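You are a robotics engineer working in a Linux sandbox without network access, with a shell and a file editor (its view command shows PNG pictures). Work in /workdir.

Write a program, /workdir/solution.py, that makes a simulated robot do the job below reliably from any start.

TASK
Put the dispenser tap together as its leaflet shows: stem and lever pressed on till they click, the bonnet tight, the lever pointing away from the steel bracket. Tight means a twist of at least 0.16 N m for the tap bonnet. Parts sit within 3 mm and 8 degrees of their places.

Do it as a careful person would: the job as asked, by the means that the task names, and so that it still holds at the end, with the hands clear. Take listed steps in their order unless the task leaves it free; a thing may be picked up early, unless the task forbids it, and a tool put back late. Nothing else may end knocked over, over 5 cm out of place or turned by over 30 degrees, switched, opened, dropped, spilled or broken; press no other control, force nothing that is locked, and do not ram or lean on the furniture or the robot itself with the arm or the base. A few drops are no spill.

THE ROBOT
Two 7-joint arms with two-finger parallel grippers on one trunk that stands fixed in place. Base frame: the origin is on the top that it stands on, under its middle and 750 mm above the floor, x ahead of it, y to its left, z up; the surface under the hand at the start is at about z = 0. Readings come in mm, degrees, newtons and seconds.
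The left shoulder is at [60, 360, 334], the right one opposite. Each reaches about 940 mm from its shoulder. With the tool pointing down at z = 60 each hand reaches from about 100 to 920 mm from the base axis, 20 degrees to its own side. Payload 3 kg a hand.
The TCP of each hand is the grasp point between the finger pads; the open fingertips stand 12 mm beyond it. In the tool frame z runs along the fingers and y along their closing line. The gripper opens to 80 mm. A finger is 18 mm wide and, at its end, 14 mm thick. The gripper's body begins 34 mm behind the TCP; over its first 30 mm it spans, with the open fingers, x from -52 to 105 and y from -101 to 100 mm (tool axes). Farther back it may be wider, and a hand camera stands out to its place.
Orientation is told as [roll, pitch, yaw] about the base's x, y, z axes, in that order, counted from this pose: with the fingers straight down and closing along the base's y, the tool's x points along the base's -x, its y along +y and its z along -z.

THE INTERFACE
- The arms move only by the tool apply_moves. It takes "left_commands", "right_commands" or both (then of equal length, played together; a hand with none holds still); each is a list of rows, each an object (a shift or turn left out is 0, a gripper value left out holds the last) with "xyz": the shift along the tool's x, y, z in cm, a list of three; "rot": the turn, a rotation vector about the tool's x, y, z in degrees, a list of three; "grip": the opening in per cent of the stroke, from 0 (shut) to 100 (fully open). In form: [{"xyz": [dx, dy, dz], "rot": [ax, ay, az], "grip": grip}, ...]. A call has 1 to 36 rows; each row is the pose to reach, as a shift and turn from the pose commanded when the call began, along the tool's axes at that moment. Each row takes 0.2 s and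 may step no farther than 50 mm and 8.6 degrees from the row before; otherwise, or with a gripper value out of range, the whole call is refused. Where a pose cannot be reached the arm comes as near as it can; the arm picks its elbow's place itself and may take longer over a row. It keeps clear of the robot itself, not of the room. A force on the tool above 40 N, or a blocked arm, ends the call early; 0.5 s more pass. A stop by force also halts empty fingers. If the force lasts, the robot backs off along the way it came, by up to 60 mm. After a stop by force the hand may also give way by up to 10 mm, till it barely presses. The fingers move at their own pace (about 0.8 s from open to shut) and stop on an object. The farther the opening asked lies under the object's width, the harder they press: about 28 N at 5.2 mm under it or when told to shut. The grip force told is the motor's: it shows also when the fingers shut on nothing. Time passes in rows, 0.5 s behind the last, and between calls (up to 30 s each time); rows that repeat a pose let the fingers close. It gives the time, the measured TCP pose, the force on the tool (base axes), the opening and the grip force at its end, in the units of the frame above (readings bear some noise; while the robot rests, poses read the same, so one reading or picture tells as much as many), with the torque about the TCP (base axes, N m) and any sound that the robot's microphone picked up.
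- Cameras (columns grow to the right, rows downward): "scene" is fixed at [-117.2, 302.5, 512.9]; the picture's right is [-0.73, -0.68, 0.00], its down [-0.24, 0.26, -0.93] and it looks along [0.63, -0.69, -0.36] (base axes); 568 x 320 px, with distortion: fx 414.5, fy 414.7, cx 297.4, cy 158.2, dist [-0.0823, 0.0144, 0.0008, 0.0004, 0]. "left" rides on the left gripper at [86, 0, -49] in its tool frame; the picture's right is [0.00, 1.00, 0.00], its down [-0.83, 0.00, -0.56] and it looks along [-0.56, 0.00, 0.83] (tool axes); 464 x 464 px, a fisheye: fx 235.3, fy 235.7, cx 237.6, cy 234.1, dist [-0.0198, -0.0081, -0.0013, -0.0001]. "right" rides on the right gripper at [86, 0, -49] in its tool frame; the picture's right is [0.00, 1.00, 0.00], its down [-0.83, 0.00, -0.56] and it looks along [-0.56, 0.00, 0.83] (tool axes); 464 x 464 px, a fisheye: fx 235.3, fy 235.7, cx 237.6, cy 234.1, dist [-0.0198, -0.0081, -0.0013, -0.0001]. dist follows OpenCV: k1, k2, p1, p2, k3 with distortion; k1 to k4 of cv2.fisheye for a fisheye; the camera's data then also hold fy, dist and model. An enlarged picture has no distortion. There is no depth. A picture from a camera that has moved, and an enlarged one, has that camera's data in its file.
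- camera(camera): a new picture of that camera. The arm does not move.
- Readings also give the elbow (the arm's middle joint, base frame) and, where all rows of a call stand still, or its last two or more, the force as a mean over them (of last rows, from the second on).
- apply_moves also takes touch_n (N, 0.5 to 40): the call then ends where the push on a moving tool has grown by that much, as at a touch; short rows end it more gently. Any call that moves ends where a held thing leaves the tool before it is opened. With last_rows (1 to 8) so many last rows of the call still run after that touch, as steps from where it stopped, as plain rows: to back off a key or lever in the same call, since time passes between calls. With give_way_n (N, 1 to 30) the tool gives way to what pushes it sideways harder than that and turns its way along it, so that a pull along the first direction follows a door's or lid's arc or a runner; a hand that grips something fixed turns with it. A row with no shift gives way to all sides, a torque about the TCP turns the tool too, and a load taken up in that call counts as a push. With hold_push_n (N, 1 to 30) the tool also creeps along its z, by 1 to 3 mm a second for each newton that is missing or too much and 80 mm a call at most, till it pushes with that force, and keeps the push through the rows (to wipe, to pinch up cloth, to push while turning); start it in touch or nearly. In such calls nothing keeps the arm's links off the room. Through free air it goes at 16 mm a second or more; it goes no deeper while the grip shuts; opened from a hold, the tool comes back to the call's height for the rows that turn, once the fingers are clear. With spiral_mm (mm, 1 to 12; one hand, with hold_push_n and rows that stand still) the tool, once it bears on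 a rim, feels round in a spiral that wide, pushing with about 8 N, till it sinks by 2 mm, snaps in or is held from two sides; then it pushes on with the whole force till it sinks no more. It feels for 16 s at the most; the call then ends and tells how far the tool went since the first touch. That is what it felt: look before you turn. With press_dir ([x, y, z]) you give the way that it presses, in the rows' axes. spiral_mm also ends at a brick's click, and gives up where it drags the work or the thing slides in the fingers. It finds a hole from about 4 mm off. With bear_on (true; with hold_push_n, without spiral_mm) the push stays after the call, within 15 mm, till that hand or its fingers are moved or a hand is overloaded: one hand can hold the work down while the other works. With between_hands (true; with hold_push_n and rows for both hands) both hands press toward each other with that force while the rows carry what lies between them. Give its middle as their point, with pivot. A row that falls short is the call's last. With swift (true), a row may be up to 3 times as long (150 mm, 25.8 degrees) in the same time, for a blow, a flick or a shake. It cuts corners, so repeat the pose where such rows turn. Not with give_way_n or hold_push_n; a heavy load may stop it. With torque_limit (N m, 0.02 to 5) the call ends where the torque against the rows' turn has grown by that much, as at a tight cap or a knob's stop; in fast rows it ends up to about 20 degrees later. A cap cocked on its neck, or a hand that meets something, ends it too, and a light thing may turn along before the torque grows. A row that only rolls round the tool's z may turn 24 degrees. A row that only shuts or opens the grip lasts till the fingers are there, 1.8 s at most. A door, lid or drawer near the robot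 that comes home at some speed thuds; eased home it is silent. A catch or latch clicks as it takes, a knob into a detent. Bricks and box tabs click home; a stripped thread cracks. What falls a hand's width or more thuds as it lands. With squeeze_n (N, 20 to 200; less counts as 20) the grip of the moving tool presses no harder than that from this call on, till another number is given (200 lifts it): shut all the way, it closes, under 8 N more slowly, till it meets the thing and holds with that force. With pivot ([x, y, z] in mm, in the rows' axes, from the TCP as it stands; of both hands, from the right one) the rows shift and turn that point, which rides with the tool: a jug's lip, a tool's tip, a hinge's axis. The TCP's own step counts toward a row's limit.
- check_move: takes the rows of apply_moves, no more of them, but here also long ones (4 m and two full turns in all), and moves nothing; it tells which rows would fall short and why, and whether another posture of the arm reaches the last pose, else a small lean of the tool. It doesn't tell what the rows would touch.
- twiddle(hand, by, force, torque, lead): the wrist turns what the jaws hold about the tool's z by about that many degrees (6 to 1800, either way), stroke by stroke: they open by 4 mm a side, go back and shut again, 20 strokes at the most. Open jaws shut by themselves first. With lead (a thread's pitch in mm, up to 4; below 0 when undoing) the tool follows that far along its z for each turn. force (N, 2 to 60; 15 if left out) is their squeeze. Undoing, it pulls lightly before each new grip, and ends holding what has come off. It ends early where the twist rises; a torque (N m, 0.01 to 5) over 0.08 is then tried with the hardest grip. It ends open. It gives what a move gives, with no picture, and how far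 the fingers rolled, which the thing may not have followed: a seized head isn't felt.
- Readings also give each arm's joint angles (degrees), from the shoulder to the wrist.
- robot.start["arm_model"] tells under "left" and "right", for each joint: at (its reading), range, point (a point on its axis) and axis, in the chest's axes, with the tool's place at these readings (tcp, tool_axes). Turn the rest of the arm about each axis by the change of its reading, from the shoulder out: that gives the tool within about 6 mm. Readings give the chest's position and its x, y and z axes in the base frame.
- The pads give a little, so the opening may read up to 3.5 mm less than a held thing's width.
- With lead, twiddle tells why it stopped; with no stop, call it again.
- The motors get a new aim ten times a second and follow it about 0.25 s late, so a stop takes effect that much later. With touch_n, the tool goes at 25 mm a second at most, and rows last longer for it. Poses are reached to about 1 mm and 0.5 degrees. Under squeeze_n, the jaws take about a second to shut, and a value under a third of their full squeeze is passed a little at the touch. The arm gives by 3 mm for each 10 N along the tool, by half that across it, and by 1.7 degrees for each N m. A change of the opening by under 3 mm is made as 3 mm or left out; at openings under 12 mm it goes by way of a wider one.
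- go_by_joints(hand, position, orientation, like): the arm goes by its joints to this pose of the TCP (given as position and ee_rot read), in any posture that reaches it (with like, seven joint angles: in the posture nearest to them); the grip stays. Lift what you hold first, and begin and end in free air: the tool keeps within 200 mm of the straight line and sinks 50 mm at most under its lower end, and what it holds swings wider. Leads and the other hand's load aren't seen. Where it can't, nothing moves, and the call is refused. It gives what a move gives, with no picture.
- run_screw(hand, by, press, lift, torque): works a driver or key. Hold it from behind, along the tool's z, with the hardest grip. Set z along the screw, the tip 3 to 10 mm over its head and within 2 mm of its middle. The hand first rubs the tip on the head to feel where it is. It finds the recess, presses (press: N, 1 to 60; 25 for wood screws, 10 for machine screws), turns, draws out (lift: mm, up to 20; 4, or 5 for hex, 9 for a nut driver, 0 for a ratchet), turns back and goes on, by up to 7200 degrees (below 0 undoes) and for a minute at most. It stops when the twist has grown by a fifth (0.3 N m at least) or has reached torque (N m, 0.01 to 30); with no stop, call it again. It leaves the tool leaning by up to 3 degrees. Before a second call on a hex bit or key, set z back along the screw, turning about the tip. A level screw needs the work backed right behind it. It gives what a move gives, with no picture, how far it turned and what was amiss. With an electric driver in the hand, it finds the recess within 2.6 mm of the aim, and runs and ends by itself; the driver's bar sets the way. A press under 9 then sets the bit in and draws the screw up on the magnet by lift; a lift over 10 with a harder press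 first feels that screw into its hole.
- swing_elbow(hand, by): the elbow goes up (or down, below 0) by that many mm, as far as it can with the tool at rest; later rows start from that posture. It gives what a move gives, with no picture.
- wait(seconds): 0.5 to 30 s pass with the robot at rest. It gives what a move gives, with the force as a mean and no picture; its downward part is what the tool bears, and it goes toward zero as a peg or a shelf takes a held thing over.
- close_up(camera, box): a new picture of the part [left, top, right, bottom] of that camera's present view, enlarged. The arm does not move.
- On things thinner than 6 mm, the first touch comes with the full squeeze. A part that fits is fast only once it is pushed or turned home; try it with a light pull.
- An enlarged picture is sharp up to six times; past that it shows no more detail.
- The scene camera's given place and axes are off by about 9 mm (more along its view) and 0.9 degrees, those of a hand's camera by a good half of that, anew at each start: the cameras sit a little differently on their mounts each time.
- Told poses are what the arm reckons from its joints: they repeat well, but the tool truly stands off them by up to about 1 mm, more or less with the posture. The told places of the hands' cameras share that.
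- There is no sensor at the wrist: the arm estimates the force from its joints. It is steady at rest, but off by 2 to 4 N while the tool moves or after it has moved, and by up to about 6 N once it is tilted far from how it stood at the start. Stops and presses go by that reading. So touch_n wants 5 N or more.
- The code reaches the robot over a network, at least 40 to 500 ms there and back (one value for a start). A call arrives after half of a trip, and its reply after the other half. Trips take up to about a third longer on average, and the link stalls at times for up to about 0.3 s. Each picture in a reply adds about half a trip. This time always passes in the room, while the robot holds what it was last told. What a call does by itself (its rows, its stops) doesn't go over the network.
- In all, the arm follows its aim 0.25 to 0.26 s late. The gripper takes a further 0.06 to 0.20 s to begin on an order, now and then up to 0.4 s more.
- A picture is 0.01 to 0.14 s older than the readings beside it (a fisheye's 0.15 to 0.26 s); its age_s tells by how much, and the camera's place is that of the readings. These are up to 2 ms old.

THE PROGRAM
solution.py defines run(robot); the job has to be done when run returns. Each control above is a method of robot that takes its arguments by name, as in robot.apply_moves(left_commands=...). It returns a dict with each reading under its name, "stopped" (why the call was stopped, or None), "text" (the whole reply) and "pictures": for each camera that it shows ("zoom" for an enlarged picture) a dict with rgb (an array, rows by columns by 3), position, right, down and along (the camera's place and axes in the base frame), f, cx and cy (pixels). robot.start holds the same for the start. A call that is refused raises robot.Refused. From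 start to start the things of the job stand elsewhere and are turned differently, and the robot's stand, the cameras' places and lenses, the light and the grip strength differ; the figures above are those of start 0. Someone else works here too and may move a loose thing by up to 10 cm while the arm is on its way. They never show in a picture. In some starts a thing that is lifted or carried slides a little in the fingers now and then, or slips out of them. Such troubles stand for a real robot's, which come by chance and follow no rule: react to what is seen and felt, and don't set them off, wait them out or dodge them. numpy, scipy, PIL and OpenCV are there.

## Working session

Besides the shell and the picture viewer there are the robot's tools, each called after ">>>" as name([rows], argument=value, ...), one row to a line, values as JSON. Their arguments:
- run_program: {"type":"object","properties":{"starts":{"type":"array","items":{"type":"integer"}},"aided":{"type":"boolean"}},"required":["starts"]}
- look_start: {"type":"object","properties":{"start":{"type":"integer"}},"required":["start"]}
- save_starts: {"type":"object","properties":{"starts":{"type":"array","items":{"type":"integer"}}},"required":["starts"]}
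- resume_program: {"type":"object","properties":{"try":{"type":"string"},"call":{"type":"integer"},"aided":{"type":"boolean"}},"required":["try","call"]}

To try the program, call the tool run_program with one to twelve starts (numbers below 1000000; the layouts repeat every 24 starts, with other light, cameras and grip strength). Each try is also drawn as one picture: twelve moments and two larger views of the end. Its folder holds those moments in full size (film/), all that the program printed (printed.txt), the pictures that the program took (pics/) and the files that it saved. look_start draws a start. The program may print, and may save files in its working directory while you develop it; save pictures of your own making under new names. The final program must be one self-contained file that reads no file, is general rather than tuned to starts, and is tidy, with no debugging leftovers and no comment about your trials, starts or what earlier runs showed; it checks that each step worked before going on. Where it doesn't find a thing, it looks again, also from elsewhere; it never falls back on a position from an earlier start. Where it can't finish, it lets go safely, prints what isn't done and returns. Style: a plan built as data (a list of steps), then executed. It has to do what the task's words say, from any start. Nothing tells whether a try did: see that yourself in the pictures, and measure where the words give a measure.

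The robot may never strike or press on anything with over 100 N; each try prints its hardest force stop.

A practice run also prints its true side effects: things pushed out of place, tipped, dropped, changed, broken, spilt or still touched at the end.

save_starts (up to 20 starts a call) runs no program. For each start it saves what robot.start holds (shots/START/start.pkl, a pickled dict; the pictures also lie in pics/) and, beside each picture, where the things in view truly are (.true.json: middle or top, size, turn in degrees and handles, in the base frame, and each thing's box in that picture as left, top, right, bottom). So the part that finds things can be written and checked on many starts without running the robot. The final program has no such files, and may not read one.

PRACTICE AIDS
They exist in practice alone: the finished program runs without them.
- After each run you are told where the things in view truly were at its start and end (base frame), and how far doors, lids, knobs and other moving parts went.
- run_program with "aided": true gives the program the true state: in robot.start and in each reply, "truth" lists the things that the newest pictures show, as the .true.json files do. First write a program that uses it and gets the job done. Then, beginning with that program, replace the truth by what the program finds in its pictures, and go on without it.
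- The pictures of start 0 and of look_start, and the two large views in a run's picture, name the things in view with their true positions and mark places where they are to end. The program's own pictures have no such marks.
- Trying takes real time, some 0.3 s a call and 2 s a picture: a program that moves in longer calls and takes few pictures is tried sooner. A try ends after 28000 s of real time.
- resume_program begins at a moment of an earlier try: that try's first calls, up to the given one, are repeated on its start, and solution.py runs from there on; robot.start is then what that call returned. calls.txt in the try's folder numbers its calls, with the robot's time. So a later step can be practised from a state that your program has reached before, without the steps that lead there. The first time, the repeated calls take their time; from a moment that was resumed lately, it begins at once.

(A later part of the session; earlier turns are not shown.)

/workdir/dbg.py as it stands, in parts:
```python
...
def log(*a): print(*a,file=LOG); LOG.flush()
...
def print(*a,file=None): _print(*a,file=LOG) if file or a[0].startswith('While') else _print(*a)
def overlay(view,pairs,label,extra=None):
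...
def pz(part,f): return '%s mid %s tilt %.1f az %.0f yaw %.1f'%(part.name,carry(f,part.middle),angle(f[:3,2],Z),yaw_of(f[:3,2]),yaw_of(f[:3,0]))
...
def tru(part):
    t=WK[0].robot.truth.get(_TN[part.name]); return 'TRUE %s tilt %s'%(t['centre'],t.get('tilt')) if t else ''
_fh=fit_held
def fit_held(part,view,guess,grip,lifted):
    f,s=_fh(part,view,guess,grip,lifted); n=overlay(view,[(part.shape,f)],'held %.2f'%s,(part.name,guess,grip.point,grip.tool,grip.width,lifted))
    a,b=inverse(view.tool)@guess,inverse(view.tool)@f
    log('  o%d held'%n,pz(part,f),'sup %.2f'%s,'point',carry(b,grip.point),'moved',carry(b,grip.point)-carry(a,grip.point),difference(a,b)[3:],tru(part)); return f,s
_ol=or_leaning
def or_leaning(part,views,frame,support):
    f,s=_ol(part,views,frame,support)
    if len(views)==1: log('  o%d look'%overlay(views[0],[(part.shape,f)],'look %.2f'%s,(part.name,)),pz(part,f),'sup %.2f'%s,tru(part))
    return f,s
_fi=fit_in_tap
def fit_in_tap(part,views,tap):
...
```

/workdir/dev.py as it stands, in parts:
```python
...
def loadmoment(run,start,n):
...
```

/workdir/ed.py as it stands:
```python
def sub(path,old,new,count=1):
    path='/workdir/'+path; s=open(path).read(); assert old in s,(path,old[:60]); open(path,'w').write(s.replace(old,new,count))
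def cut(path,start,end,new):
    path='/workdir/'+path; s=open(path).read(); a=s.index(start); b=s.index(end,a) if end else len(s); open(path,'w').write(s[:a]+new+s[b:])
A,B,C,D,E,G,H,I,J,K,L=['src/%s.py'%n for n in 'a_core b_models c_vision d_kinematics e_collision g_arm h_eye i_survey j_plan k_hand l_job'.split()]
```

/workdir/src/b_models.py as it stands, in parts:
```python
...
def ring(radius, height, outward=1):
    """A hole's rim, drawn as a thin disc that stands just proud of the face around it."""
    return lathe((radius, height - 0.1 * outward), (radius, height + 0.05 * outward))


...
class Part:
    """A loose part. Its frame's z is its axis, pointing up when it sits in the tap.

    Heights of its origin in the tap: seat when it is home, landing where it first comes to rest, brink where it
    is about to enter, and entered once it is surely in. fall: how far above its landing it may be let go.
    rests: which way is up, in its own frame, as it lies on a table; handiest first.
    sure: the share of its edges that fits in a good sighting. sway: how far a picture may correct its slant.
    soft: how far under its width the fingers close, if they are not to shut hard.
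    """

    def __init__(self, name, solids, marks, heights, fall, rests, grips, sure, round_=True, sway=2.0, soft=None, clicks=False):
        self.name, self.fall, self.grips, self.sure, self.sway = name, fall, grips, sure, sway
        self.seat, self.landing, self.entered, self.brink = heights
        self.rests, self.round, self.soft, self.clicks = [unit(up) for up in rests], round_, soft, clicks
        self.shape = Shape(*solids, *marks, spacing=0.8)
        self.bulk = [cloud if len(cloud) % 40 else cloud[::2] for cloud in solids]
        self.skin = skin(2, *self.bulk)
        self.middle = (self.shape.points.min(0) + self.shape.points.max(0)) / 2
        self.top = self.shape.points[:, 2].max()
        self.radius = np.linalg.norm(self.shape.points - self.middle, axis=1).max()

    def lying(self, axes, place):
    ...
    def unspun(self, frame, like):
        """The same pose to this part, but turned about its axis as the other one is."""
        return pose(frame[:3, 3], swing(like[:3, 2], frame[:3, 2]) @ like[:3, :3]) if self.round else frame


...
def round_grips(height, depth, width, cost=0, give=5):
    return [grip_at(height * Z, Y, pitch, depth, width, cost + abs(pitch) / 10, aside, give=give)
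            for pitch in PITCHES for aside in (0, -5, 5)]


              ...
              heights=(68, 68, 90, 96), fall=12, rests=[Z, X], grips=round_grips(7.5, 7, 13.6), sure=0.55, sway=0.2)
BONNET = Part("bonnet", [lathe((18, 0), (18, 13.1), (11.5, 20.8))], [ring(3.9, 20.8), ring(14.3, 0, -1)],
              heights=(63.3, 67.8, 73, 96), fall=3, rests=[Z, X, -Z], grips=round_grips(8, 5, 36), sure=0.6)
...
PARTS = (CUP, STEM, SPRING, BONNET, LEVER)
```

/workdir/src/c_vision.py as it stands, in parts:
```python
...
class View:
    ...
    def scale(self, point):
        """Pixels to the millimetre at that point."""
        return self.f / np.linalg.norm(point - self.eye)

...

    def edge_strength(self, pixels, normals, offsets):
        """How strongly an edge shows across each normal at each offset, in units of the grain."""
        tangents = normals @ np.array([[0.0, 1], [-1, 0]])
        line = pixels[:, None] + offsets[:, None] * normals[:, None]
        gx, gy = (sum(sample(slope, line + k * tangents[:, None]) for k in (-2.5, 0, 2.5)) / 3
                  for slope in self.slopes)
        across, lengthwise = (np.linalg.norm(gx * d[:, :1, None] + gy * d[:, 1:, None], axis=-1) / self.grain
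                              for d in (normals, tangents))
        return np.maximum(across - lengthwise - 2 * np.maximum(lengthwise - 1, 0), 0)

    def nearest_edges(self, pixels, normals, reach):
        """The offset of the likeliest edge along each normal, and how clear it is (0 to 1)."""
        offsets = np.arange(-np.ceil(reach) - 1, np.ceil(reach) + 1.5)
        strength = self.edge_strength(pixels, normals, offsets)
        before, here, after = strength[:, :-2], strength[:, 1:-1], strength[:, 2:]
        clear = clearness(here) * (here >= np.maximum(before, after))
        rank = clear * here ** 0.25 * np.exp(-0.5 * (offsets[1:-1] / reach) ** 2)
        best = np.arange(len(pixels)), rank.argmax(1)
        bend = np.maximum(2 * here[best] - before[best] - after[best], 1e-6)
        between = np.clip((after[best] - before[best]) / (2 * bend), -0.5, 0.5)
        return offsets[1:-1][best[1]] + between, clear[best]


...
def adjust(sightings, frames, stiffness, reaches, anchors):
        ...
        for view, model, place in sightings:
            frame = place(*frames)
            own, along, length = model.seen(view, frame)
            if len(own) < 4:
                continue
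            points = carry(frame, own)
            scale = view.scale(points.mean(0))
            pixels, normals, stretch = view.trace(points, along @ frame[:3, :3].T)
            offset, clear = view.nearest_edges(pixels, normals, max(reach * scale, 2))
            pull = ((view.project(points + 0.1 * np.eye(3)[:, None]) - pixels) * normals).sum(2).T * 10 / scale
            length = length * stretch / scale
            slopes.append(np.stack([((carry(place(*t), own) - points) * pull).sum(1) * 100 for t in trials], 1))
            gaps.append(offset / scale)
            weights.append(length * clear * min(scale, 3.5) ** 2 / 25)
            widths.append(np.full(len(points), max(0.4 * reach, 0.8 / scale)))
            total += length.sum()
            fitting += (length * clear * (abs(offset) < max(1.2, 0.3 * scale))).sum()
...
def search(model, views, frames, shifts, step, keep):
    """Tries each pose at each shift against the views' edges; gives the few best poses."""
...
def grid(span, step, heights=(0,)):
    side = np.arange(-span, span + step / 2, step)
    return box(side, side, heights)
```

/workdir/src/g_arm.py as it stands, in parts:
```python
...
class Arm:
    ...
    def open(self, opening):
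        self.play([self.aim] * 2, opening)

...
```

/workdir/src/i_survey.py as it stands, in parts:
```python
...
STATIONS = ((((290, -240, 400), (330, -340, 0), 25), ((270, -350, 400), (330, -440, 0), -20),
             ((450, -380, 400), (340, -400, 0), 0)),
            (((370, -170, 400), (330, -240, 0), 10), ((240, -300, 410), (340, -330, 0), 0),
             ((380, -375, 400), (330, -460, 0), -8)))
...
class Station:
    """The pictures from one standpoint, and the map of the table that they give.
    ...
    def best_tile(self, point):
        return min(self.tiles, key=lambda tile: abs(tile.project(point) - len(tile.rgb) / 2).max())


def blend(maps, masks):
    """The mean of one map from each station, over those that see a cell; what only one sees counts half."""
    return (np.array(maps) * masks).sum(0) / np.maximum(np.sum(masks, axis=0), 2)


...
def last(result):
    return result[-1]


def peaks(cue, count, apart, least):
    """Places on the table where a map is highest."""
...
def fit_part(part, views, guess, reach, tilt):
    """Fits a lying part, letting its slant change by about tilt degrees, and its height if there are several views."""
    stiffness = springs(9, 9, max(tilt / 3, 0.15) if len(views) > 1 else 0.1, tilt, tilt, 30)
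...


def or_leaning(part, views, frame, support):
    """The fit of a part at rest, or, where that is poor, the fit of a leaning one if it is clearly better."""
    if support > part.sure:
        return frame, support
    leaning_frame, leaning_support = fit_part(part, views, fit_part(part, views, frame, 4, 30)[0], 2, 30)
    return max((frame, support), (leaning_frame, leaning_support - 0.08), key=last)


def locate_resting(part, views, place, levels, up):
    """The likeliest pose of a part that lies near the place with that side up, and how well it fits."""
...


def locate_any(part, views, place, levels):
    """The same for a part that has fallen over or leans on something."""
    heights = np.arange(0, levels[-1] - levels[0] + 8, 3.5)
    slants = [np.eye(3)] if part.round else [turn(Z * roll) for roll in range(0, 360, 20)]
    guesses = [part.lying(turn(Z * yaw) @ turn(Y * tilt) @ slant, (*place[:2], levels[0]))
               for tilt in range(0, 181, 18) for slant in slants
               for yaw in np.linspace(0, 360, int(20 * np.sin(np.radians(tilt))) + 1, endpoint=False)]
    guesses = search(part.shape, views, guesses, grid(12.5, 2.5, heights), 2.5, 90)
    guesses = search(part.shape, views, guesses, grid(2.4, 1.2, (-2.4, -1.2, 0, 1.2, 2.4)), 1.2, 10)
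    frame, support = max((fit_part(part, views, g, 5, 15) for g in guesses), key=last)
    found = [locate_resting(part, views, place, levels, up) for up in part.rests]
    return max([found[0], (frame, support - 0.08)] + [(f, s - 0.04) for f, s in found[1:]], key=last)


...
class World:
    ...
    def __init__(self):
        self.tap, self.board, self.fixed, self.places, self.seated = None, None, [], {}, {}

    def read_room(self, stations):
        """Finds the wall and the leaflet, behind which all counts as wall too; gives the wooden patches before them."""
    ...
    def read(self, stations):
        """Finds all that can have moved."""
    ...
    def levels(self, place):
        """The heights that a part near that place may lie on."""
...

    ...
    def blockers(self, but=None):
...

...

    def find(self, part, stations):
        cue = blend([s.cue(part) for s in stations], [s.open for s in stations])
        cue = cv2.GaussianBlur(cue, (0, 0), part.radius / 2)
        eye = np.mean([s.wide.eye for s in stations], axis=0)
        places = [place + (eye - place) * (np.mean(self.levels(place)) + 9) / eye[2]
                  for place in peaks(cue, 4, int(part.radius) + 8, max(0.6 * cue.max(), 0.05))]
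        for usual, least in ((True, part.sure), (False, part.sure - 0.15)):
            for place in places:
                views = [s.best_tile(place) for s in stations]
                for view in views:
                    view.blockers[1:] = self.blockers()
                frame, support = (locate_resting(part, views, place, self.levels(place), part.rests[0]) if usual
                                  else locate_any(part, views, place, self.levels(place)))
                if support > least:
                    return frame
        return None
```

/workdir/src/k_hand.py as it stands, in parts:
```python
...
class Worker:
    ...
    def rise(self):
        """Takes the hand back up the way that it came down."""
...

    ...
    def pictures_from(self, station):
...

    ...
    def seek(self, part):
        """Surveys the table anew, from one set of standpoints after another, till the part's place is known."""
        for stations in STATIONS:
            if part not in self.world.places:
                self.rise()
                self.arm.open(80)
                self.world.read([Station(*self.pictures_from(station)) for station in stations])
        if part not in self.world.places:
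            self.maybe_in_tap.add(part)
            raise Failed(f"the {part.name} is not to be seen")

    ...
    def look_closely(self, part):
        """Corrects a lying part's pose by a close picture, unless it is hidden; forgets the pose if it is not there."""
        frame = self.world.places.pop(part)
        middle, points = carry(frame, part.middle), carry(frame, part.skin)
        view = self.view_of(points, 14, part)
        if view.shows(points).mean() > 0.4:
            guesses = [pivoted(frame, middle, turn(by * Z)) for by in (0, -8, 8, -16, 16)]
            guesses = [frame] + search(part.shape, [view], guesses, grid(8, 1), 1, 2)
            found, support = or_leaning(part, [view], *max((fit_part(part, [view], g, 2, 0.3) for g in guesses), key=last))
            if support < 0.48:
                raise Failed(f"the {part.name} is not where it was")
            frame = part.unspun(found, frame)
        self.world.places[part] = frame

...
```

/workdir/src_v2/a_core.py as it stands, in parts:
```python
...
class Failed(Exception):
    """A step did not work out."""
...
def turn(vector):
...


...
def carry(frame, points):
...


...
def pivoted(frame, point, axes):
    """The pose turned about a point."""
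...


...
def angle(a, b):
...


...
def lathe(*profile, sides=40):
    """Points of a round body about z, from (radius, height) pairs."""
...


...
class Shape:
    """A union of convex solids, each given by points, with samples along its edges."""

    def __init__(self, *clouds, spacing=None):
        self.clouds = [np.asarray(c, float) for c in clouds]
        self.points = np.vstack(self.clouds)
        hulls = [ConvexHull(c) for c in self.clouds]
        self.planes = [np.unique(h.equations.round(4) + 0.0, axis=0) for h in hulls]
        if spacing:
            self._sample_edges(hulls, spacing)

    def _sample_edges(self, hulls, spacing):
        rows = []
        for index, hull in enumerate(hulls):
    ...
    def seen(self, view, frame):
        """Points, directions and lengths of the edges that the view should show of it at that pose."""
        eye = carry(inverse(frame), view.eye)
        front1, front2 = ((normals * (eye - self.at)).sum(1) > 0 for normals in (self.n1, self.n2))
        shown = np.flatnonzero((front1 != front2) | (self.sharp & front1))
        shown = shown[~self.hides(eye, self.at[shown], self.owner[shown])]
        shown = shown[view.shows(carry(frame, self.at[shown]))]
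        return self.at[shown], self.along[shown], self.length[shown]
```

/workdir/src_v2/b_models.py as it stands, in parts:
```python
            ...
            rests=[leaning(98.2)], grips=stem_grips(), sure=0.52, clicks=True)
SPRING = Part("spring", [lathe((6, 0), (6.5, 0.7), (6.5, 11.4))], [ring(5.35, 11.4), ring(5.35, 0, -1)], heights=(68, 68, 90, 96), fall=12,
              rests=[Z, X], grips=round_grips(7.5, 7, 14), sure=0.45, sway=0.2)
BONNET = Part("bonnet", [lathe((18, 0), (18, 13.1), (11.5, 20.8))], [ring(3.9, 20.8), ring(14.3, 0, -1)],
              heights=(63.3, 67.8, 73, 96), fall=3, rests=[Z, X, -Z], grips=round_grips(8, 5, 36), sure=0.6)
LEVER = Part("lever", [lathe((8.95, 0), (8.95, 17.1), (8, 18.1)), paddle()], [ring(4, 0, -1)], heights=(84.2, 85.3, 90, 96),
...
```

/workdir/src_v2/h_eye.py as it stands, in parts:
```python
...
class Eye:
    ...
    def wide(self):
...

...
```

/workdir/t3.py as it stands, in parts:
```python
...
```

```bash
cd /workdir && python3 - <<'EOF'
from ed import *
sub(C,'''    def edge_strength(self, pixels, normals, offsets):
        """How strongly an edge shows across each normal at each offset, in units of the grain."""''','''    def edge_strength(self, pixels, normals, offsets, strict):
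        """How strongly an edge shows across each normal at each offset, in units of the grain; slanted ones count less."""''')
sub(C,'lengthwise - 2 * np.maximum','lengthwise - strict * np.maximum')
sub(C,'''def nearest_edges(self, pixels, normals, reach):
        """The offset of the likeliest edge along each normal, and how clear it is (0 to 1)."""
''','''def nearest_edges(self, pixels, normals, reach, scale):
        """The offset of the likeliest edge within reach along each normal, and how clear it is (0 to 1)."""
        reach = max(reach * scale, 2)
''')
sub(C,'self.edge_strength(pixels, normals, offsets)','self.edge_strength(pixels, normals, offsets, np.clip(scale / 3 - 1, 0, 2))')
sub(C,'view.nearest_edges(pixels, normals, max(reach * scale, 2))','view.nearest_edges(pixels, normals, reach, scale)')
EOF
(python3 t3.py 0 1 2 3 4 5 6 7 8 9 10 11 > v/a.txt &  python3 t3.py 12 13 14 15 16 17 18 19 20 21 22 23 > v/b.txt; wait); cat v/a.txt v/b.txt
```

```text
0 4 [(0, 0, 0.86), (0, 98, 0.62), (0, 0, 0.6), (0, 0, 0.19, 0.93), (0, 22, 0.76)] True
1 4 [(0, 0, 0.78), (0, 98, 0.62), (0, 0, 0.66), (0, 0, 0.82), (2, 22, 0.61)] True
2 5 [(1, 0, 0.71), (1, 98, 0.69), (1, 0, 0.63), (1, 0, 0.27, 0.79), (0, 22, 0.72)] True
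3 5 [(0, 0, 0.87), (0, 98, 0.63), (0, 0, 0.68), (0, 0, 0.88), (1, 4, 0.7)] True
4 4 [(0, 0, 0.9), (0, 98, 0.7), (0, 0, 0.67), (0, 0, 0.87), (0, 22, 0.72)] True
5 4 [(0, 0, 0.85), (1, 98, 0.68), (1, 0, 0.56), (1, 0, 0.86), (1, 22, 0.78)] True
6 4 [(0, 0, 0.85), (0, 98, 0.62), (1, 9, 0.55), (0, 0, 0.87), (0, 22, 0.77)] True
7 5 [(1, 0, 0.82), (1, 98, 0.3, 0.56), (1, 0, 0.64), (1, 0, 0.83), (1, 22, 0.67)] True
8 5 [(0, 0, 0.83), (0, 98, 0.68), (0, 0, 0.57), (0, 0, 0.91), (0, 22, 0.79)] True
9 46 [(0, 0, 0.89), (0, 98, 0.66), (0, 0, 0.68), (0, 0, 0.92), (1, 46, 0.33, 0.33, 0.28, 0.33, 0.33)] True
10 10 [(2, 0, 0.88), (5, 93, 0.5, 0.31, 0.5), (1, 0, 0.58), (1, 0, 0.84), (2, 22, 0.71)] True
11 21 [(1, 0, 0.74), (2, 98, 0.61), (10, 121, 0.26, 0.39, 0.26, 0.2, 0.39, 0.43), (1, 0, 0.65), (2, 22, 0.73)] True
12 13 [(2, 0, 0.76), (2, 98, 0.6), (2, 8, 0.62), (2, 34, 0.43, 0.24, 0.18, 0.43, 0.38, 0.42), (1, 3, 0.7)] True
13 4 [(0, 0, 0.88), (1, 98, 0.61), (2, 0, 0.7), (2, 0, 0.73), (1, 22, 0.7)] True
14 6 [(1, 0, 0.89), (0, 98, 0.35, 0.59), (1, 0, 0.69), (0, 0, 0.27, 0.86), (1, 22, 0.77)] True
15 5 [(1, 0, 0.91), (1, 98, 0.65), (1, 0, 0.62), (1, 0, 0.26, 0.93), (0, 22, 0.76)] True
16 5 [(0, 0, 0.85), (0, 98, 0.67), (2, 0, 0.6), (1, 0, 0.24, 0.82), (1, 22, 0.77)] True
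17 5 [(0, 0, 0.78), (0, 98, 0.42, 0.67), (1, 0, 0.64), (1, 0, 0.82), (0, 4, 0.69)] True
18 6 [(1, 0, 0.82), (1, 98, 0.41, 0.64), (1, 0, 0.65), (1, 0, 0.92), (1, 3, 0.75)] True
19 5 [(0, 0, 0.84), (1, 98, 0.64), (0, 0, 0.56), (0, 0, 0.22, 0.91), (0, 22, 0.78)] True
20 4 [(1, 0, 0.72), (0, 98, 0.54), (1, 0, 0.62), (0, 0, 0.83), (0, 22, 0.7)] True
21 5 [(1, 0, 0.84), (1, 98, 0.67), (1, 0, 0.61), (1, 0, 0.29, 0.9), (0, 22, 0.82)] True
22 13 [(0, 0, 0.78), (1, 98, 0.64), (4, 35, 0.5, 0.5, 0.43), (1, 0, 0.88), (1, 22, 0.68)] True
23 6 [(0, 0, 0.85), (0, 98, 0.32, 0.68), (0, 0, 0.63), (0, 0, 0.84), (0, 22, 0.76)] True
```

```bash
cd /workdir && python3 - <<'EOF'
from ed import *
sub(A,'''    """A union of convex solids, each given by points, with samples along its edges."""

    def __init__(self, *clouds, spacing=None):
        self.clouds = [np.asarray(c, float) for c in clouds]
''','''    """A union of convex solids, each given by points, with samples along its edges; the last few show only close up."""

    def __init__(self, *clouds, spacing=None, fine=0):
        self.clouds, self.coarse = [np.asarray(c, float) for c in clouds], len(clouds) - fine
''')
sub(A,'''        shown = np.flatnonzero((front1 != front2) | (self.sharp & front1))
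''','''        large = (self.owner < self.coarse) | (view.scale(frame[:3, 3]) > 4)
        shown = np.flatnonzero(((front1 != front2) | (self.sharp & front1)) & large)
''')
sub(B,'''    soft: how far under its width the fingers close, if they are not to shut hard.
    """

    def __init__(self, name, solids, marks, heights, fall, rests, grips, sure, round_=True, sway=2.0, soft=None, clicks=False):
''','''    soft: how far under its width the fingers close, if they are not to shut hard.
    coils: edges that show only close up. They fit nearly anyhow, so an unusual pose must then fit by far better.
    """

    def __init__(self, name, solids, marks, heights, fall, rests, grips, sure, round_=True, sway=2.0, soft=None,
                 clicks=False, coils=()):
''')
sub(B,'''        self.shape = Shape(*solids, *marks, spacing=0.8)
''','''        self.shape, self.doubt = Shape(*solids, *marks, *coils, spacing=0.8, fine=len(coils)), 0.2 if coils else 0.08
''')
cut(B,'COILS = ','BONNET = Part','''SPRING = Part("spring", [lathe((6, 0), (6.5, 0.7), (6.5, 11.4))], [ring(5.35, 11.4), ring(5.35, 0, -1)],
              heights=(68, 68, 90, 96), fall=12, rests=[Z, X], grips=round_grips(7.5, 7, 13.6), sure=0.55, sway=0.2,
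              coils=[lathe((6.4, z - 0.1), (6.55, z), (6.4, z + 0.1)) for z in (3, 5.7, 8.4)])
''')
sub(I,'leaning_support - 0.08)','leaning_support - part.doubt)')
sub(I,'(frame, support - 0.08)] + [(f, s - 0.04)','(frame, support - part.doubt)] + [(f, s - part.doubt / 2)')
sub(I,'''        self.tap, self.board, self.fixed, self.places, self.seated = None, None, [], {}, {}
''','''        self.tap, self.board, self.fixed, self.places, self.seated = None, None, [], {}, {}
        self.missed = {part: [] for part in PARTS}
''')
cut(I,'    def find(self, part, stations):',None,'''    def find(self, part, stations):
        """The part's pose, or None. Places where a close look has missed it are tried last."""
        def misses(trial):
            return sum(np.linalg.norm((trial[1] - other)[:2]) < 20 for other in self.missed[part])

        cue = blend([s.cue(part) for s in stations], [s.open for s in stations])
        cue = cv2.GaussianBlur(cue, (0, 0), part.radius / 2)
        eye = np.mean([s.wide.eye for s in stations], axis=0)
        places = [place + (eye - place) * (np.mean(self.levels(place)) + 9) / eye[2]
                  for place in peaks(cue, 4, int(part.radius) + 8, max(0.6 * cue.max(), 0.05))]
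        for usual, place in sorted(itertools.product((True, False), places), key=misses):
            views = [s.best_tile(place) for s in stations]
            for view in views:
                view.blockers[1:] = self.blockers()
            frame, support = (locate_resting(part, views, place, self.levels(place), part.rests[0]) if usual
                              else locate_any(part, views, place, self.levels(place)))
            if support > part.sure - (0 if usual else 0.15):
                return frame
        return None
''')
sub(I,'''def fit_held(part''','''def locate_closely(part, view, frame, levels):
    """The pose of a lying part in a close picture; unless it fits very well as it was thought to lie, all its rests are tried."""
    middle = carry(frame, part.middle)
    guesses = [pivoted(frame, middle, turn(by * Z)) for by in (0, -8, 8, -16, 16)]
    guesses = [frame] + search(part.shape, [view], guesses, grid(8, 1), 1, 2)
    found, support = or_leaning(part, [view], *max((fit_part(part, [view], g, 2, 0.3) for g in guesses), key=last))
    others = [locate_resting(part, [view], middle, levels, up) for up in part.rests if support < part.sure + 0.2]
    return max([(found, support)] + [(f, s) for f, s in others if s > max(support + 0.06, part.sure)], key=last)


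def fit_held(part''')
cut(K,'            guesses = [pivoted(frame, middle, turn(by * Z)) for by in (0, -8','            frame = part.unspun(found','''            found, support = locate_closely(part, view, frame, self.world.levels(middle))
            if support < 0.48:
                self.world.missed[part].append(middle)
                raise Failed(f"the {part.name} is not where it was")
''')
sub(K,'''        for stations in STATIONS:
            if part not in self.world.places:
                self.rise()
                self.arm.open(80)
                self.world.read([Station(*self.pictures_from(station)) for station in stations])''','''        for _ in STATIONS:
            if part not in self.world.places:
                self.rise()
                self.arm.open(80)
                self.world.read([Station(*self.pictures_from(station)) for station in next(self.stations)])''')
cut('dbg.py','_ol=or_leaning','_fi=fit_in_tap','''_ol=locate_closely
def locate_closely(part,view,frame,levels):
    f,s=_ol(part,view,frame,levels)
    log('  o%d look'%overlay(view,[(part.shape,f)],'look %.2f'%s,(part.name,frame)),pz(part,f),'sup %.2f'%s,tru(part))
    return f,s
''')
EOF
cat > t24.py <<'EOF'
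from dev import *
import re,time
for f in sorted(glob.glob('runs/0[23]?_start*/log.txt')):
    run,st=int(f[5:8]),int(f.split('start')[1].split('/')[0])
    if str(run) not in sys.argv[1:]: continue
    for l in open(f):
        m=re.match(r'\s+o(\d+) look (.*) mid .* sup (\S+) .*TRUE (\[.*\]) tilt (\S+)',l)
        if not m: continue
        part={p.name:p for p in PARTS}[m.group(2)]; n=int(m.group(1)); w,v,o=loadmoment(run,st,n); v.blockers+=w.blockers(part); t=time.time()
        g=o['extra'][1] if len(o['extra'])>1 else o['frames'][0]
        fr,s=locate_closely(part,v,g,w.levels(carry(g,part.middle))); T=np.array(eval(m.group(4)))
        print(run,st,n,part.name[:4],'%.2f (%s)'%(s,m.group(3)),'err %.1f'%np.linalg.norm(carry(fr,part.middle)-T),'tilt %.0f/%s'%(angle(fr[:3,2],Z),m.group(5)),'%.0fs'%(time.time()-t),flush=True)
EOF
(python3 t24.py 34 25 > v/a.txt &  python3 t24.py 28 > v/b.txt; wait); cat v/a.txt v/b.txt | sort -k4,4 -k5,5 | awk '{printf "%s | ", $0; if (NR%3==0) print ""}'
```

```text
34 62 27 bonn 0.21 (0.21) err 79.3 tilt 0/0 1s | 28 60 27 bonn 0.77 (0.69) err 0.8 tilt 34/34 2s | 34 61 24 bonn 0.81 (0.82) err 0.8 tilt 0/0 0s | 
28 61 26 bonn 0.83 (0.86) err 0.5 tilt 0/0 0s | 34 61 23 bonn 0.87 (0.89) err 0.5 tilt 0/0 0s | 28 61 25 bonn 0.88 (0.90) err 0.5 tilt 0/0 0s | 
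34 62 29 bonn 0.90 (0.92) err 0.9 tilt 0/0 0s | 34 71 24 bonn 0.90 (0.90) err 1.3 tilt 0/0 0s | 25 5 18 bonn 0.92 (0.94) err 0.4 tilt 0/0 0s | 
25 5 19 bonn 0.92 (0.94) err 0.3 tilt 0/0 0s | 25 0 24 bonn 0.93 (0.92) err 1.3 tilt 0/0 0s | 34 61 28 bonn 0.93 (0.95) err 0.9 tilt 0/0 0s | 
34 62 28 bonn 0.93 (0.96) err 1.1 tilt 0/0 0s | 25 2 24 bonn 0.94 (0.96) err 0.5 tilt 0/0 0s | 28 61 22 bonn 0.94 (0.93) err 0.5 tilt 0/0 0s | 
28 66 25 bonn 0.94 (0.95) err 0.8 tilt 0/0 0s | 28 68 27 bonn 0.94 (0.94) err 0.6 tilt 0/0 0s | 28 71 26 bonn 0.94 (0.94) err 2.1 tilt 0/0 0s | 
28 52 25 bonn 0.95 (0.95) err 0.5 tilt 0/0 0s | 34 71 23 bonn 0.95 (0.95) err 1.3 tilt 0/0 0s | 28 52 26 bonn 0.96 (0.96) err 0.5 tilt 0/0 0s | 
28 68 26 bonn 0.96 (0.98) err 0.4 tilt 0/0 0s | 28 71 21 bonn 0.96 (0.96) err 1.1 tilt 0/0 0s | 28 71 22 bonn 0.96 (0.97) err 1.1 tilt 0/0 0s | 
34 61 27 bonn 0.96 (0.97) err 1.2 tilt 0/0 0s | 25 0 23 bonn 0.97 (0.98) err 1.2 tilt 0/0 0s | 25 2 23 bonn 0.97 (0.97) err 0.6 tilt 0/0 0s | 
28 61 21 bonn 0.97 (0.97) err 0.7 tilt 0/0 0s | 28 62 18 bonn 0.97 (0.96) err 0.6 tilt 0/0 0s | 34 68 23 bonn 0.97 (0.97) err 0.5 tilt 0/0 0s | 
28 60 28 bonn 0.98 (0.98) err 0.8 tilt 34/34 0s | 28 61 23 bonn 0.98 (0.99) err 0.6 tilt 0/0 0s | 28 62 19 bonn 0.98 (0.98) err 0.5 tilt 0/0 0s | 
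34 66 23 bonn 0.98 (0.99) err 0.6 tilt 0/0 0s | 28 61 24 bonn 0.99 (1.00) err 0.6 tilt 0/0 0s | 28 66 24 bonn 0.99 (0.99) err 0.8 tilt 0/0 0s | 
28 71 25 bonn 0.99 (0.99) err 2.3 tilt 0/0 0s | 34 68 22 bonn 0.99 (0.99) err 0.6 tilt 0/0 0s | 25 7 25 bonn 1.00 (1.00) err 0.7 tilt 0/0 0s | 
25 7 26 bonn 1.00 (1.00) err 0.7 tilt 0/0 0s | 34 66 22 bonn 1.00 (0.99) err 0.8 tilt 0/0 0s | 34 66 31 leve 0.59 (0.62) err 5.0 tilt 1/3 3s | 
28 62 52 leve 0.61 (0.60) err 1.1 tilt 90/90 2s | 28 62 40 leve 0.62 (0.64) err 1.1 tilt 90/90 2s | 28 62 112 leve 0.63 (0.63) err 1.1 tilt 90/90 2s | 
28 62 51 leve 0.64 (0.63) err 1.1 tilt 90/90 2s | 28 62 80 leve 0.64 (0.64) err 1.3 tilt 90/90 2s | 28 62 93 leve 0.64 (0.68) err 1.1 tilt 90/90 2s | 
34 66 30 leve 0.64 (0.58) err 3.6 tilt 1/3 3s | 28 62 48 leve 0.65 (0.65) err 0.9 tilt 90/90 2s | 28 62 60 leve 0.65 (0.64) err 1.1 tilt 90/90 2s | 
28 62 91 leve 0.66 (0.67) err 1.0 tilt 90/90 2s | 25 0 33 leve 0.67 (0.68) err 0.6 tilt 22/22 2s | 28 62 101 leve 0.67 (0.68) err 1.3 tilt 90/90 2s | 
28 62 116 leve 0.67 (0.68) err 1.8 tilt 91/90 2s | 28 62 44 leve 0.67 (0.68) err 1.5 tilt 90/90 2s | 28 62 64 leve 0.67 (0.66) err 1.5 tilt 90/90 2s | 
28 62 76 leve 0.67 (0.66) err 1.2 tilt 90/90 2s | 25 7 32 leve 0.68 (0.71) err 0.5 tilt 22/22 2s | 28 62 105 leve 0.68 (0.68) err 1.6 tilt 90/90 2s | 
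28 62 97 leve 0.68 (0.61) err 1.2 tilt 91/90 2s | 28 62 34 leve 0.69 (0.29) err 1.0 tilt 90/90 2s | 28 62 100 leve 0.70 (0.70) err 1.3 tilt 90/90 2s | 
28 62 56 leve 0.70 (0.69) err 1.1 tilt 90/90 2s | 28 62 68 leve 0.70 (0.71) err 1.3 tilt 90/90 2s | 28 62 72 leve 0.70 (0.61) err 1.2 tilt 90/90 2s | 
34 68 29 leve 0.70 (0.70) err 0.3 tilt 22/22 2s | 28 62 115 leve 0.71 (0.71) err 1.6 tilt 91/90 2s | 28 62 43 leve 0.71 (0.72) err 1.5 tilt 90/90 2s | 
28 62 75 leve 0.71 (0.71) err 1.3 tilt 90/90 2s | 28 60 35 leve 0.72 (0.77) err 1.5 tilt 3/3 3s | 28 62 108 leve 0.72 (0.71) err 0.9 tilt 90/90 2s | 
28 62 79 leve 0.72 (0.72) err 1.6 tilt 90/90 2s | 25 0 34 leve 0.73 (0.76) err 0.6 tilt 22/22 2s | 28 62 71 leve 0.73 (0.72) err 1.3 tilt 90/90 2s | 
28 62 120 leve 0.74 (0.72) err 1.5 tilt 90/90 2s | 28 62 47 leve 0.74 (0.74) err 1.0 tilt 90/90 2s | 28 62 92 leve 0.74 (0.72) err 0.9 tilt 90/90 2s | 
28 62 63 leve 0.75 (0.75) err 1.4 tilt 90/90 2s | 25 7 33 leve 0.76 (0.73) err 0.7 tilt 22/22 2s | 28 60 34 leve 0.76 (0.75) err 1.3 tilt 3/3 3s | 
28 62 113 leve 0.76 (0.69) err 0.8 tilt 90/90 2s | 28 62 39 leve 0.76 (0.78) err 1.1 tilt 90/90 2s | 28 62 59 leve 0.76 (0.75) err 1.0 tilt 90/90 2s | 
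28 62 83 leve 0.76 (0.75) err 0.2 tilt 90/90 2s | 28 62 96 leve 0.76 (0.74) err 1.4 tilt 90/90 2s | 34 68 30 leve 0.76 (0.79) err 0.1 tilt 22/22 2s | 
28 62 82 leve 0.77 (0.79) err 0.2 tilt 90/90 2s | 28 62 87 leve 0.77 (0.78) err 1.2 tilt 90/90 2s | 28 60 39 leve 0.78 (0.76) err 0.7 tilt 22/22 2s | 
28 62 55 leve 0.78 (0.78) err 1.5 tilt 90/90 2s | 28 62 67 leve 0.78 (0.78) err 1.4 tilt 90/90 2s | 28 60 38 leve 0.79 (0.79) err 1.0 tilt 22/22 2s | 
28 62 104 leve 0.79 (0.79) err 1.4 tilt 90/90 2s | 28 62 109 leve 0.79 (0.71) err 0.8 tilt 91/90 2s | 28 68 34 leve 0.79 (0.82) err 0.3 tilt 22/22 2s | 
34 61 35 leve 0.79 (0.82) err 0.4 tilt 22/22 2s | 28 62 88 leve 0.80 (0.70) err 0.7 tilt 91/90 2s | 28 68 33 leve 0.80 (0.82) err 0.1 tilt 22/22 2s | 
25 0 31 leve 0.81 (0.83) err 0.5 tilt 22/22 0s | 28 60 46 leve 0.81 (0.81) err 0.6 tilt 1/1 0s | 25 0 30 leve 0.82 (0.84) err 0.7 tilt 22/22 0s | 
28 52 33 leve 0.82 (0.82) err 0.7 tilt 22/22 0s | 28 62 29 leve 0.82 (0.84) err 0.2 tilt 22/22 0s | 28 66 32 leve 0.82 (0.87) err 0.9 tilt 3/3 0s | 
28 71 33 leve 0.82 (0.82) err 0.9 tilt 22/22 0s | 28 60 40 leve 0.83 (0.83) err 1.0 tilt 22/22 0s | 28 62 119 leve 0.83 (0.83) err 1.5 tilt 90/90 0s | 
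28 62 28 leve 0.83 (0.85) err 0.1 tilt 22/22 0s | 34 71 30 leve 0.83 (0.84) err 0.9 tilt 22/22 0s | 28 52 32 leve 0.84 (0.85) err 0.8 tilt 22/22 0s | 
28 62 36 leve 0.84 (0.82) err 1.0 tilt 91/90 0s | 28 62 86 leve 0.84 (0.31) err 1.1 tilt 90/90 0s | 28 62 35 leve 0.85 (0.87) err 1.1 tilt 91/90 0s | 
28 66 31 leve 0.85 (0.84) err 0.8 tilt 3/3 0s | 34 71 31 leve 0.85 (0.87) err 1.1 tilt 22/22 0s | 25 5 26 leve 0.86 (0.88) err 1.5 tilt 21/22 0s | 
28 71 32 leve 0.86 (0.86) err 0.7 tilt 22/22 0s | 28 60 47 leve 0.87 (0.89) err 0.8 tilt 1/1 0s | 28 62 30 leve 0.87 (0.88) err 0.3 tilt 22/22 0s | 
28 62 31 leve 0.87 (0.87) err 0.2 tilt 22/22 0s | 25 5 25 leve 0.88 (0.86) err 1.5 tilt 22/22 0s | 34 62 35 leve 0.89 (0.89) err 0.1 tilt 22/22 0s | 
34 62 36 leve 0.89 (0.89) err 0.2 tilt 22/22 0s | 34 61 34 leve 0.90 (0.92) err 0.4 tilt 22/22 0s | 25 2 30 leve 0.91 (0.92) err 0.8 tilt 22/22 0s | 
28 62 26 leve 0.91 (0.93) err 0.1 tilt 22/22 0s | 28 62 27 leve 0.91 (0.92) err 0.4 tilt 22/22 0s | 25 2 31 leve 0.94 (0.95) err 0.7 tilt 22/22 0s | 
28 60 0 seal 0.19 (0.20) err 75.2 tilt 0/0 1s | 28 70 0 seal 0.42 (0.48) err 1.2 tilt 0/0 1s | 28 70 1 seal 0.48 (0.54) err 0.9 tilt 0/0 1s | 
34 70 0 seal 0.49 (0.53) err 1.1 tilt 0/0 1s | 25 2 1 seal 0.92 (0.93) err 0.3 tilt 0/0 0s | 25 7 0 seal 0.92 (0.94) err 0.4 tilt 0/0 0s | 
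25 7 1 seal 0.93 (0.93) err 0.8 tilt 0/0 0s | 34 61 1 seal 0.93 (0.93) err 0.9 tilt 0/0 0s | 34 62 0 seal 0.93 (0.94) err 0.3 tilt 0/0 0s | 
34 71 1 seal 0.93 (0.95) err 1.4 tilt 0/0 0s | 28 62 1 seal 0.95 (0.98) err 0.4 tilt 0/0 0s | 28 52 1 seal 0.96 (0.96) err 0.2 tilt 0/0 0s | 
28 71 1 seal 0.96 (0.97) err 1.6 tilt 0/0 0s | 28 71 2 seal 0.96 (0.97) err 1.5 tilt 0/0 0s | 34 66 0 seal 0.96 (0.97) err 0.5 tilt 0/0 0s | 
34 71 0 seal 0.96 (0.97) err 1.2 tilt 0/0 0s | 25 2 0 seal 0.97 (0.97) err 0.3 tilt 0/0 0s | 28 62 0 seal 0.97 (0.98) err 0.1 tilt 0/0 0s | 
28 71 3 seal 0.97 (0.96) err 0.6 tilt 0/0 0s | 25 0 1 seal 0.98 (0.98) err 0.8 tilt 0/0 0s | 25 3 1 seal 0.98 (0.98) err 0.8 tilt 0/0 0s | 
25 4 1 seal 0.98 (0.97) err 1.0 tilt 0/0 0s | 28 52 0 seal 0.98 (0.98) err 0.1 tilt 0/0 0s | 28 60 1 seal 0.98 (0.97) err 0.4 tilt 0/0 0s | 
28 71 0 seal 0.98 (0.98) err 0.8 tilt 0/0 0s | 34 66 1 seal 0.98 (0.98) err 0.9 tilt 0/0 0s | 25 0 0 seal 0.99 (0.99) err 0.5 tilt 0/0 0s | 
25 3 13 seal 0.99 (0.99) err 0.7 tilt 90/90 0s | 25 4 0 seal 0.99 (0.99) err 1.1 tilt 0/0 0s | 28 60 2 seal 0.99 (0.98) err 0.1 tilt 0/0 0s | 
28 66 0 seal 0.99 (0.98) err 0.6 tilt 0/0 0s | 28 68 0 seal 0.99 (0.99) err 0.5 tilt 0/0 0s | 28 68 1 seal 0.99 (0.99) err 0.8 tilt 0/0 0s | 
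34 61 0 seal 0.99 (0.98) err 0.6 tilt 0/0 0s | 34 62 1 seal 0.99 (0.99) err 0.2 tilt 0/0 0s | 34 68 0 seal 0.99 (0.99) err 0.5 tilt 0/0 0s | 
25 3 0 seal 1.00 (0.99) err 0.8 tilt 0/0 0s | 25 3 12 seal 1.00 (1.00) err 0.7 tilt 90/90 0s | 25 5 0 seal 1.00 (1.00) err 0.8 tilt 0/0 0s | 
25 5 1 seal 1.00 (1.00) err 0.9 tilt 0/0 0s | 28 61 0 seal 1.00 (1.00) err 0.5 tilt 0/0 0s | 28 61 1 seal 1.00 (1.00) err 1.2 tilt 0/0 0s | 
28 71 4 seal 1.00 (1.00) err 0.5 tilt 0/0 0s | 34 68 1 seal 1.00 (0.99) err 0.6 tilt 0/0 0s | 34 71 4 seal 1.00 (1.00) err 1.5 tilt 0/0 0s | 
34 71 5 seal 1.00 (1.00) err 1.6 tilt 0/0 0s | 34 71 6 seal 1.00 (0.99) err 1.7 tilt 0/0 0s | 28 70 17 spri 0.22 (0.24) err 83.0 tilt 90/0 1s | 
34 61 18 spri 0.66 (0.73) err 1.4 tilt 0/0 1s | 34 70 19 spri 0.68 (0.60) err 0.9 tilt 0/0 1s | 28 61 16 spri 0.72 (0.78) err 2.1 tilt 0/0 1s | 
28 70 19 spri 0.73 (0.79) err 1.1 tilt 0/0 1s | 34 61 17 spri 0.73 (0.81) err 0.7 tilt 0/0 1s | 34 70 18 spri 0.73 (0.66) err 0.5 tilt 0/0 1s | 
34 62 13 spri 0.74 (0.61) err 0.6 tilt 0/0 1s | 28 61 15 spri 0.77 (0.82) err 0.4 tilt 0/0 0s | 34 68 16 spri 0.77 (0.90) err 0.9 tilt 0/0 0s | 
28 70 21 spri 0.78 (0.59) err 0.6 tilt 0/0 1s | 28 62 12 spri 0.79 (0.65) err 0.5 tilt 0/0 0s | 28 70 18 spri 0.79 (0.85) err 0.7 tilt 0/0 0s | 
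34 62 22 spri 0.80 (0.88) err 0.8 tilt 7/0 0s | 28 62 13 spri 0.81 (0.76) err 0.6 tilt 0/0 0s | 28 68 18 spri 0.81 (0.93) err 0.4 tilt 0/0 0s | 
34 66 17 spri 0.81 (0.83) err 0.9 tilt 0/0 0s | 28 66 17 spri 0.82 (0.83) err 1.3 tilt 0/0 0s | 25 7 20 spri 0.84 (0.92) err 0.9 tilt 0/0 0s | 
25 0 16 spri 0.85 (0.97) err 1.0 tilt 0/0 0s | 25 7 19 spri 0.85 (0.95) err 0.9 tilt 0/0 0s | 28 60 22 spri 0.85 (0.89) err 0.6 tilt 0/0 0s | 
28 66 16 spri 0.85 (0.87) err 0.7 tilt 0/0 0s | 25 5 13 spri 0.86 (0.97) err 2.1 tilt 0/0 0s | 34 62 14 spri 0.86 (0.81) err 0.5 tilt 0/0 0s | 
34 62 21 spri 0.86 (0.85) err 0.5 tilt 7/0 0s | 34 66 16 spri 0.86 (0.87) err 0.5 tilt 0/0 0s | 34 71 18 spri 0.86 (0.94) err 1.0 tilt 0/0 0s | 
28 68 17 spri 0.87 (0.90) err 0.6 tilt 0/0 0s | 28 68 20 spri 0.87 (0.86) err 0.3 tilt 0/0 0s | 28 71 16 spri 0.87 (0.97) err 0.3 tilt 0/0 0s | 
25 0 17 spri 0.88 (0.93) err 1.0 tilt 0/0 0s | 28 52 19 spri 0.88 (0.92) err 0.4 tilt 0/0 0s | 28 52 20 spri 0.88 (0.90) err 0.3 tilt 0/0 0s | 
25 2 18 spri 0.89 (0.95) err 0.2 tilt 0/0 0s | 28 70 20 spri 0.89 (0.62) err 0.6 tilt 0/0 1s | 34 71 17 spri 0.89 (0.89) err 1.3 tilt 0/0 0s | 
28 60 21 spri 0.90 (0.94) err 0.3 tilt 0/0 0s | 28 68 21 spri 0.90 (0.86) err 0.3 tilt 0/0 0s | 28 70 16 spri 0.91 (0.72) err 0.9 tilt 0/0 1s | 
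28 71 15 spri 0.91 (0.96) err 0.5 tilt 0/0 0s | 25 2 17 spri 0.92 (0.96) err 0.2 tilt 0/0 0s | 34 68 17 spri 0.92 (0.97) err 1.0 tilt 0/0 0s | 
25 5 12 spri 0.93 (0.96) err 1.7 tilt 0/0 0s | 34 61 7 stem 0.55 (0.33) err 6.9 tilt 117/98 1s | 34 61 8 stem 0.57 (0.59) err 1.7 tilt 98/98 0s | 
34 61 6 stem 0.61 (0.65) err 0.3 tilt 98/98 1s | 28 61 6 stem 0.66 (0.70) err 0.2 tilt 98/98 1s | 25 7 10 stem 0.72 (0.88) err 0.8 tilt 98/98 1s | 
28 70 6 stem 0.73 (0.77) err 1.1 tilt 98/98 0s | 28 52 7 stem 0.75 (0.82) err 0.1 tilt 98/98 0s | 34 70 5 stem 0.75 (0.77) err 1.0 tilt 98/98 0s | 
28 70 7 stem 0.79 (0.82) err 1.1 tilt 98/98 0s | 25 7 6 stem 0.80 (0.86) err 0.3 tilt 98/98 0s | 28 66 6 stem 0.80 (0.83) err 0.8 tilt 98/98 0s | 
28 66 7 stem 0.80 (0.85) err 0.7 tilt 98/98 0s | 34 66 6 stem 0.80 (0.84) err 0.8 tilt 98/98 0s | 34 70 9 stem 0.80 (0.84) err 0.3 tilt 98/98 0s | 
25 0 7 stem 0.81 (0.79) err 0.3 tilt 98/98 0s | 25 0 6 stem 0.82 (0.83) err 0.5 tilt 98/98 0s | 25 7 9 stem 0.82 (0.88) err 1.0 tilt 98/98 0s | 
28 52 11 stem 0.82 (0.86) err 0.3 tilt 98/98 0s | 28 62 7 stem 0.82 (0.83) err 0.7 tilt 98/98 0s | 25 2 6 stem 0.83 (0.84) err 1.4 tilt 98/98 0s | 
25 4 9 stem 0.83 (0.87) err 1.7 tilt 98/98 0s | 25 7 13 stem 0.83 (0.88) err 0.3 tilt 98/98 0s | 25 7 7 stem 0.83 (0.87) err 0.2 tilt 98/98 0s | 
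28 60 8 stem 0.83 (0.85) err 0.4 tilt 98/98 0s | 28 62 6 stem 0.83 (0.88) err 0.8 tilt 98/98 0s | 34 70 12 stem 0.83 (0.85) err 0.6 tilt 98/98 0s | 
34 70 13 stem 0.83 (0.85) err 0.6 tilt 98/98 0s | 34 70 6 stem 0.83 (0.89) err 0.9 tilt 98/98 0s | 25 2 12 stem 0.84 (0.77) err 0.9 tilt 98/98 0s | 
25 2 7 stem 0.84 (0.85) err 1.0 tilt 98/98 0s | 34 66 7 stem 0.84 (0.88) err 0.7 tilt 98/98 0s | 25 7 14 stem 0.85 (0.81) err 0.2 tilt 98/98 0s | 
28 66 10 stem 0.85 (0.87) err 0.6 tilt 98/98 0s | 25 0 11 stem 0.87 (0.85) err 1.1 tilt 98/98 0s | 28 60 12 stem 0.87 (0.89) err 1.1 tilt 98/98 0s | 
28 60 7 stem 0.87 (0.88) err 0.3 tilt 98/98 0s | 28 66 11 stem 0.87 (0.90) err 0.6 tilt 98/98 0s | 34 66 10 stem 0.87 (0.88) err 0.5 tilt 98/98 0s | 
34 70 8 stem 0.87 (0.90) err 0.4 tilt 98/98 0s | 25 2 11 stem 0.88 (0.84) err 0.9 tilt 98/98 0s | 25 4 8 stem 0.88 (0.90) err 1.5 tilt 98/98 0s | 
28 60 11 stem 0.88 (0.90) err 0.9 tilt 98/98 0s | 28 61 10 stem 0.88 (0.89) err 1.0 tilt 98/98 0s | 28 71 9 stem 0.88 (0.89) err 2.4 tilt 98/98 0s | 
34 66 11 stem 0.88 (0.89) err 0.5 tilt 98/98 0s | 34 71 11 stem 0.88 (0.89) err 2.0 tilt 98/98 0s | 34 71 12 stem 0.88 (0.87) err 2.4 tilt 99/98 0s | 
25 4 6 stem 0.89 (0.87) err 0.6 tilt 98/98 0s | 25 4 7 stem 0.89 (0.85) err 0.7 tilt 98/98 0s | 25 5 7 stem 0.89 (0.79) err 0.9 tilt 98/98 0s | 
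28 52 10 stem 0.89 (0.93) err 0.4 tilt 98/98 0s | 34 61 12 stem 0.89 (0.91) err 0.7 tilt 99/98 0s | 34 68 10 stem 0.89 (0.91) err 0.4 tilt 98/98 0s | 
34 68 7 stem 0.89 (0.93) err 0.5 tilt 98/98 0s | 25 3 18 stem 0.90 (0.91) err 0.5 tilt 98/98 0s | 25 3 19 stem 0.90 (0.86) err 0.7 tilt 98/98 0s | 
25 4 12 stem 0.90 (0.85) err 1.6 tilt 98/98 0s | 25 5 6 stem 0.90 (0.85) err 0.7 tilt 98/98 0s | 28 52 6 stem 0.90 (0.93) err 0.5 tilt 98/98 0s | 
28 68 7 stem 0.90 (0.90) err 0.8 tilt 98/98 0s | 28 70 10 stem 0.90 (0.92) err 0.4 tilt 98/98 0s | 28 70 11 stem 0.90 (0.90) err 0.5 tilt 98/98 0s | 
28 71 10 stem 0.90 (0.91) err 2.6 tilt 99/98 0s | 34 62 7 stem 0.90 (0.93) err 0.7 tilt 98/98 0s | 25 2 10 stem 0.91 (0.86) err 0.8 tilt 98/98 0s | 
28 52 13 stem 0.91 (0.91) err 0.7 tilt 98/98 0s | 28 52 14 stem 0.91 (0.91) err 0.7 tilt 98/98 0s | 28 68 11 stem 0.91 (0.92) err 1.2 tilt 99/98 0s | 
28 68 6 stem 0.91 (0.93) err 0.6 tilt 98/98 0s | 34 62 6 stem 0.91 (0.94) err 1.0 tilt 98/98 0s | 34 68 6 stem 0.91 (0.94) err 0.5 tilt 98/98 0s | 
25 0 10 stem 0.92 (0.90) err 1.0 tilt 98/98 0s | 28 60 15 stem 0.92 (0.95) err 1.5 tilt 98/98 0s | 28 68 10 stem 0.92 (0.34) err 1.0 tilt 98/98 1s | 
34 61 11 stem 0.92 (0.94) err 0.7 tilt 98/98 0s | 34 68 11 stem 0.92 (0.93) err 0.6 tilt 98/98 0s | 28 61 9 stem 0.93 (0.93) err 0.7 tilt 98/98 0s | 
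25 4 13 stem 0.94 (0.89) err 2.0 tilt 98/98 0s | 28 60 16 stem 0.94 (0.96) err 1.5 tilt 99/98 0s | 28 68 12 stem 0.94 (0.95) err 0.8 tilt 99/98 0s | 
```

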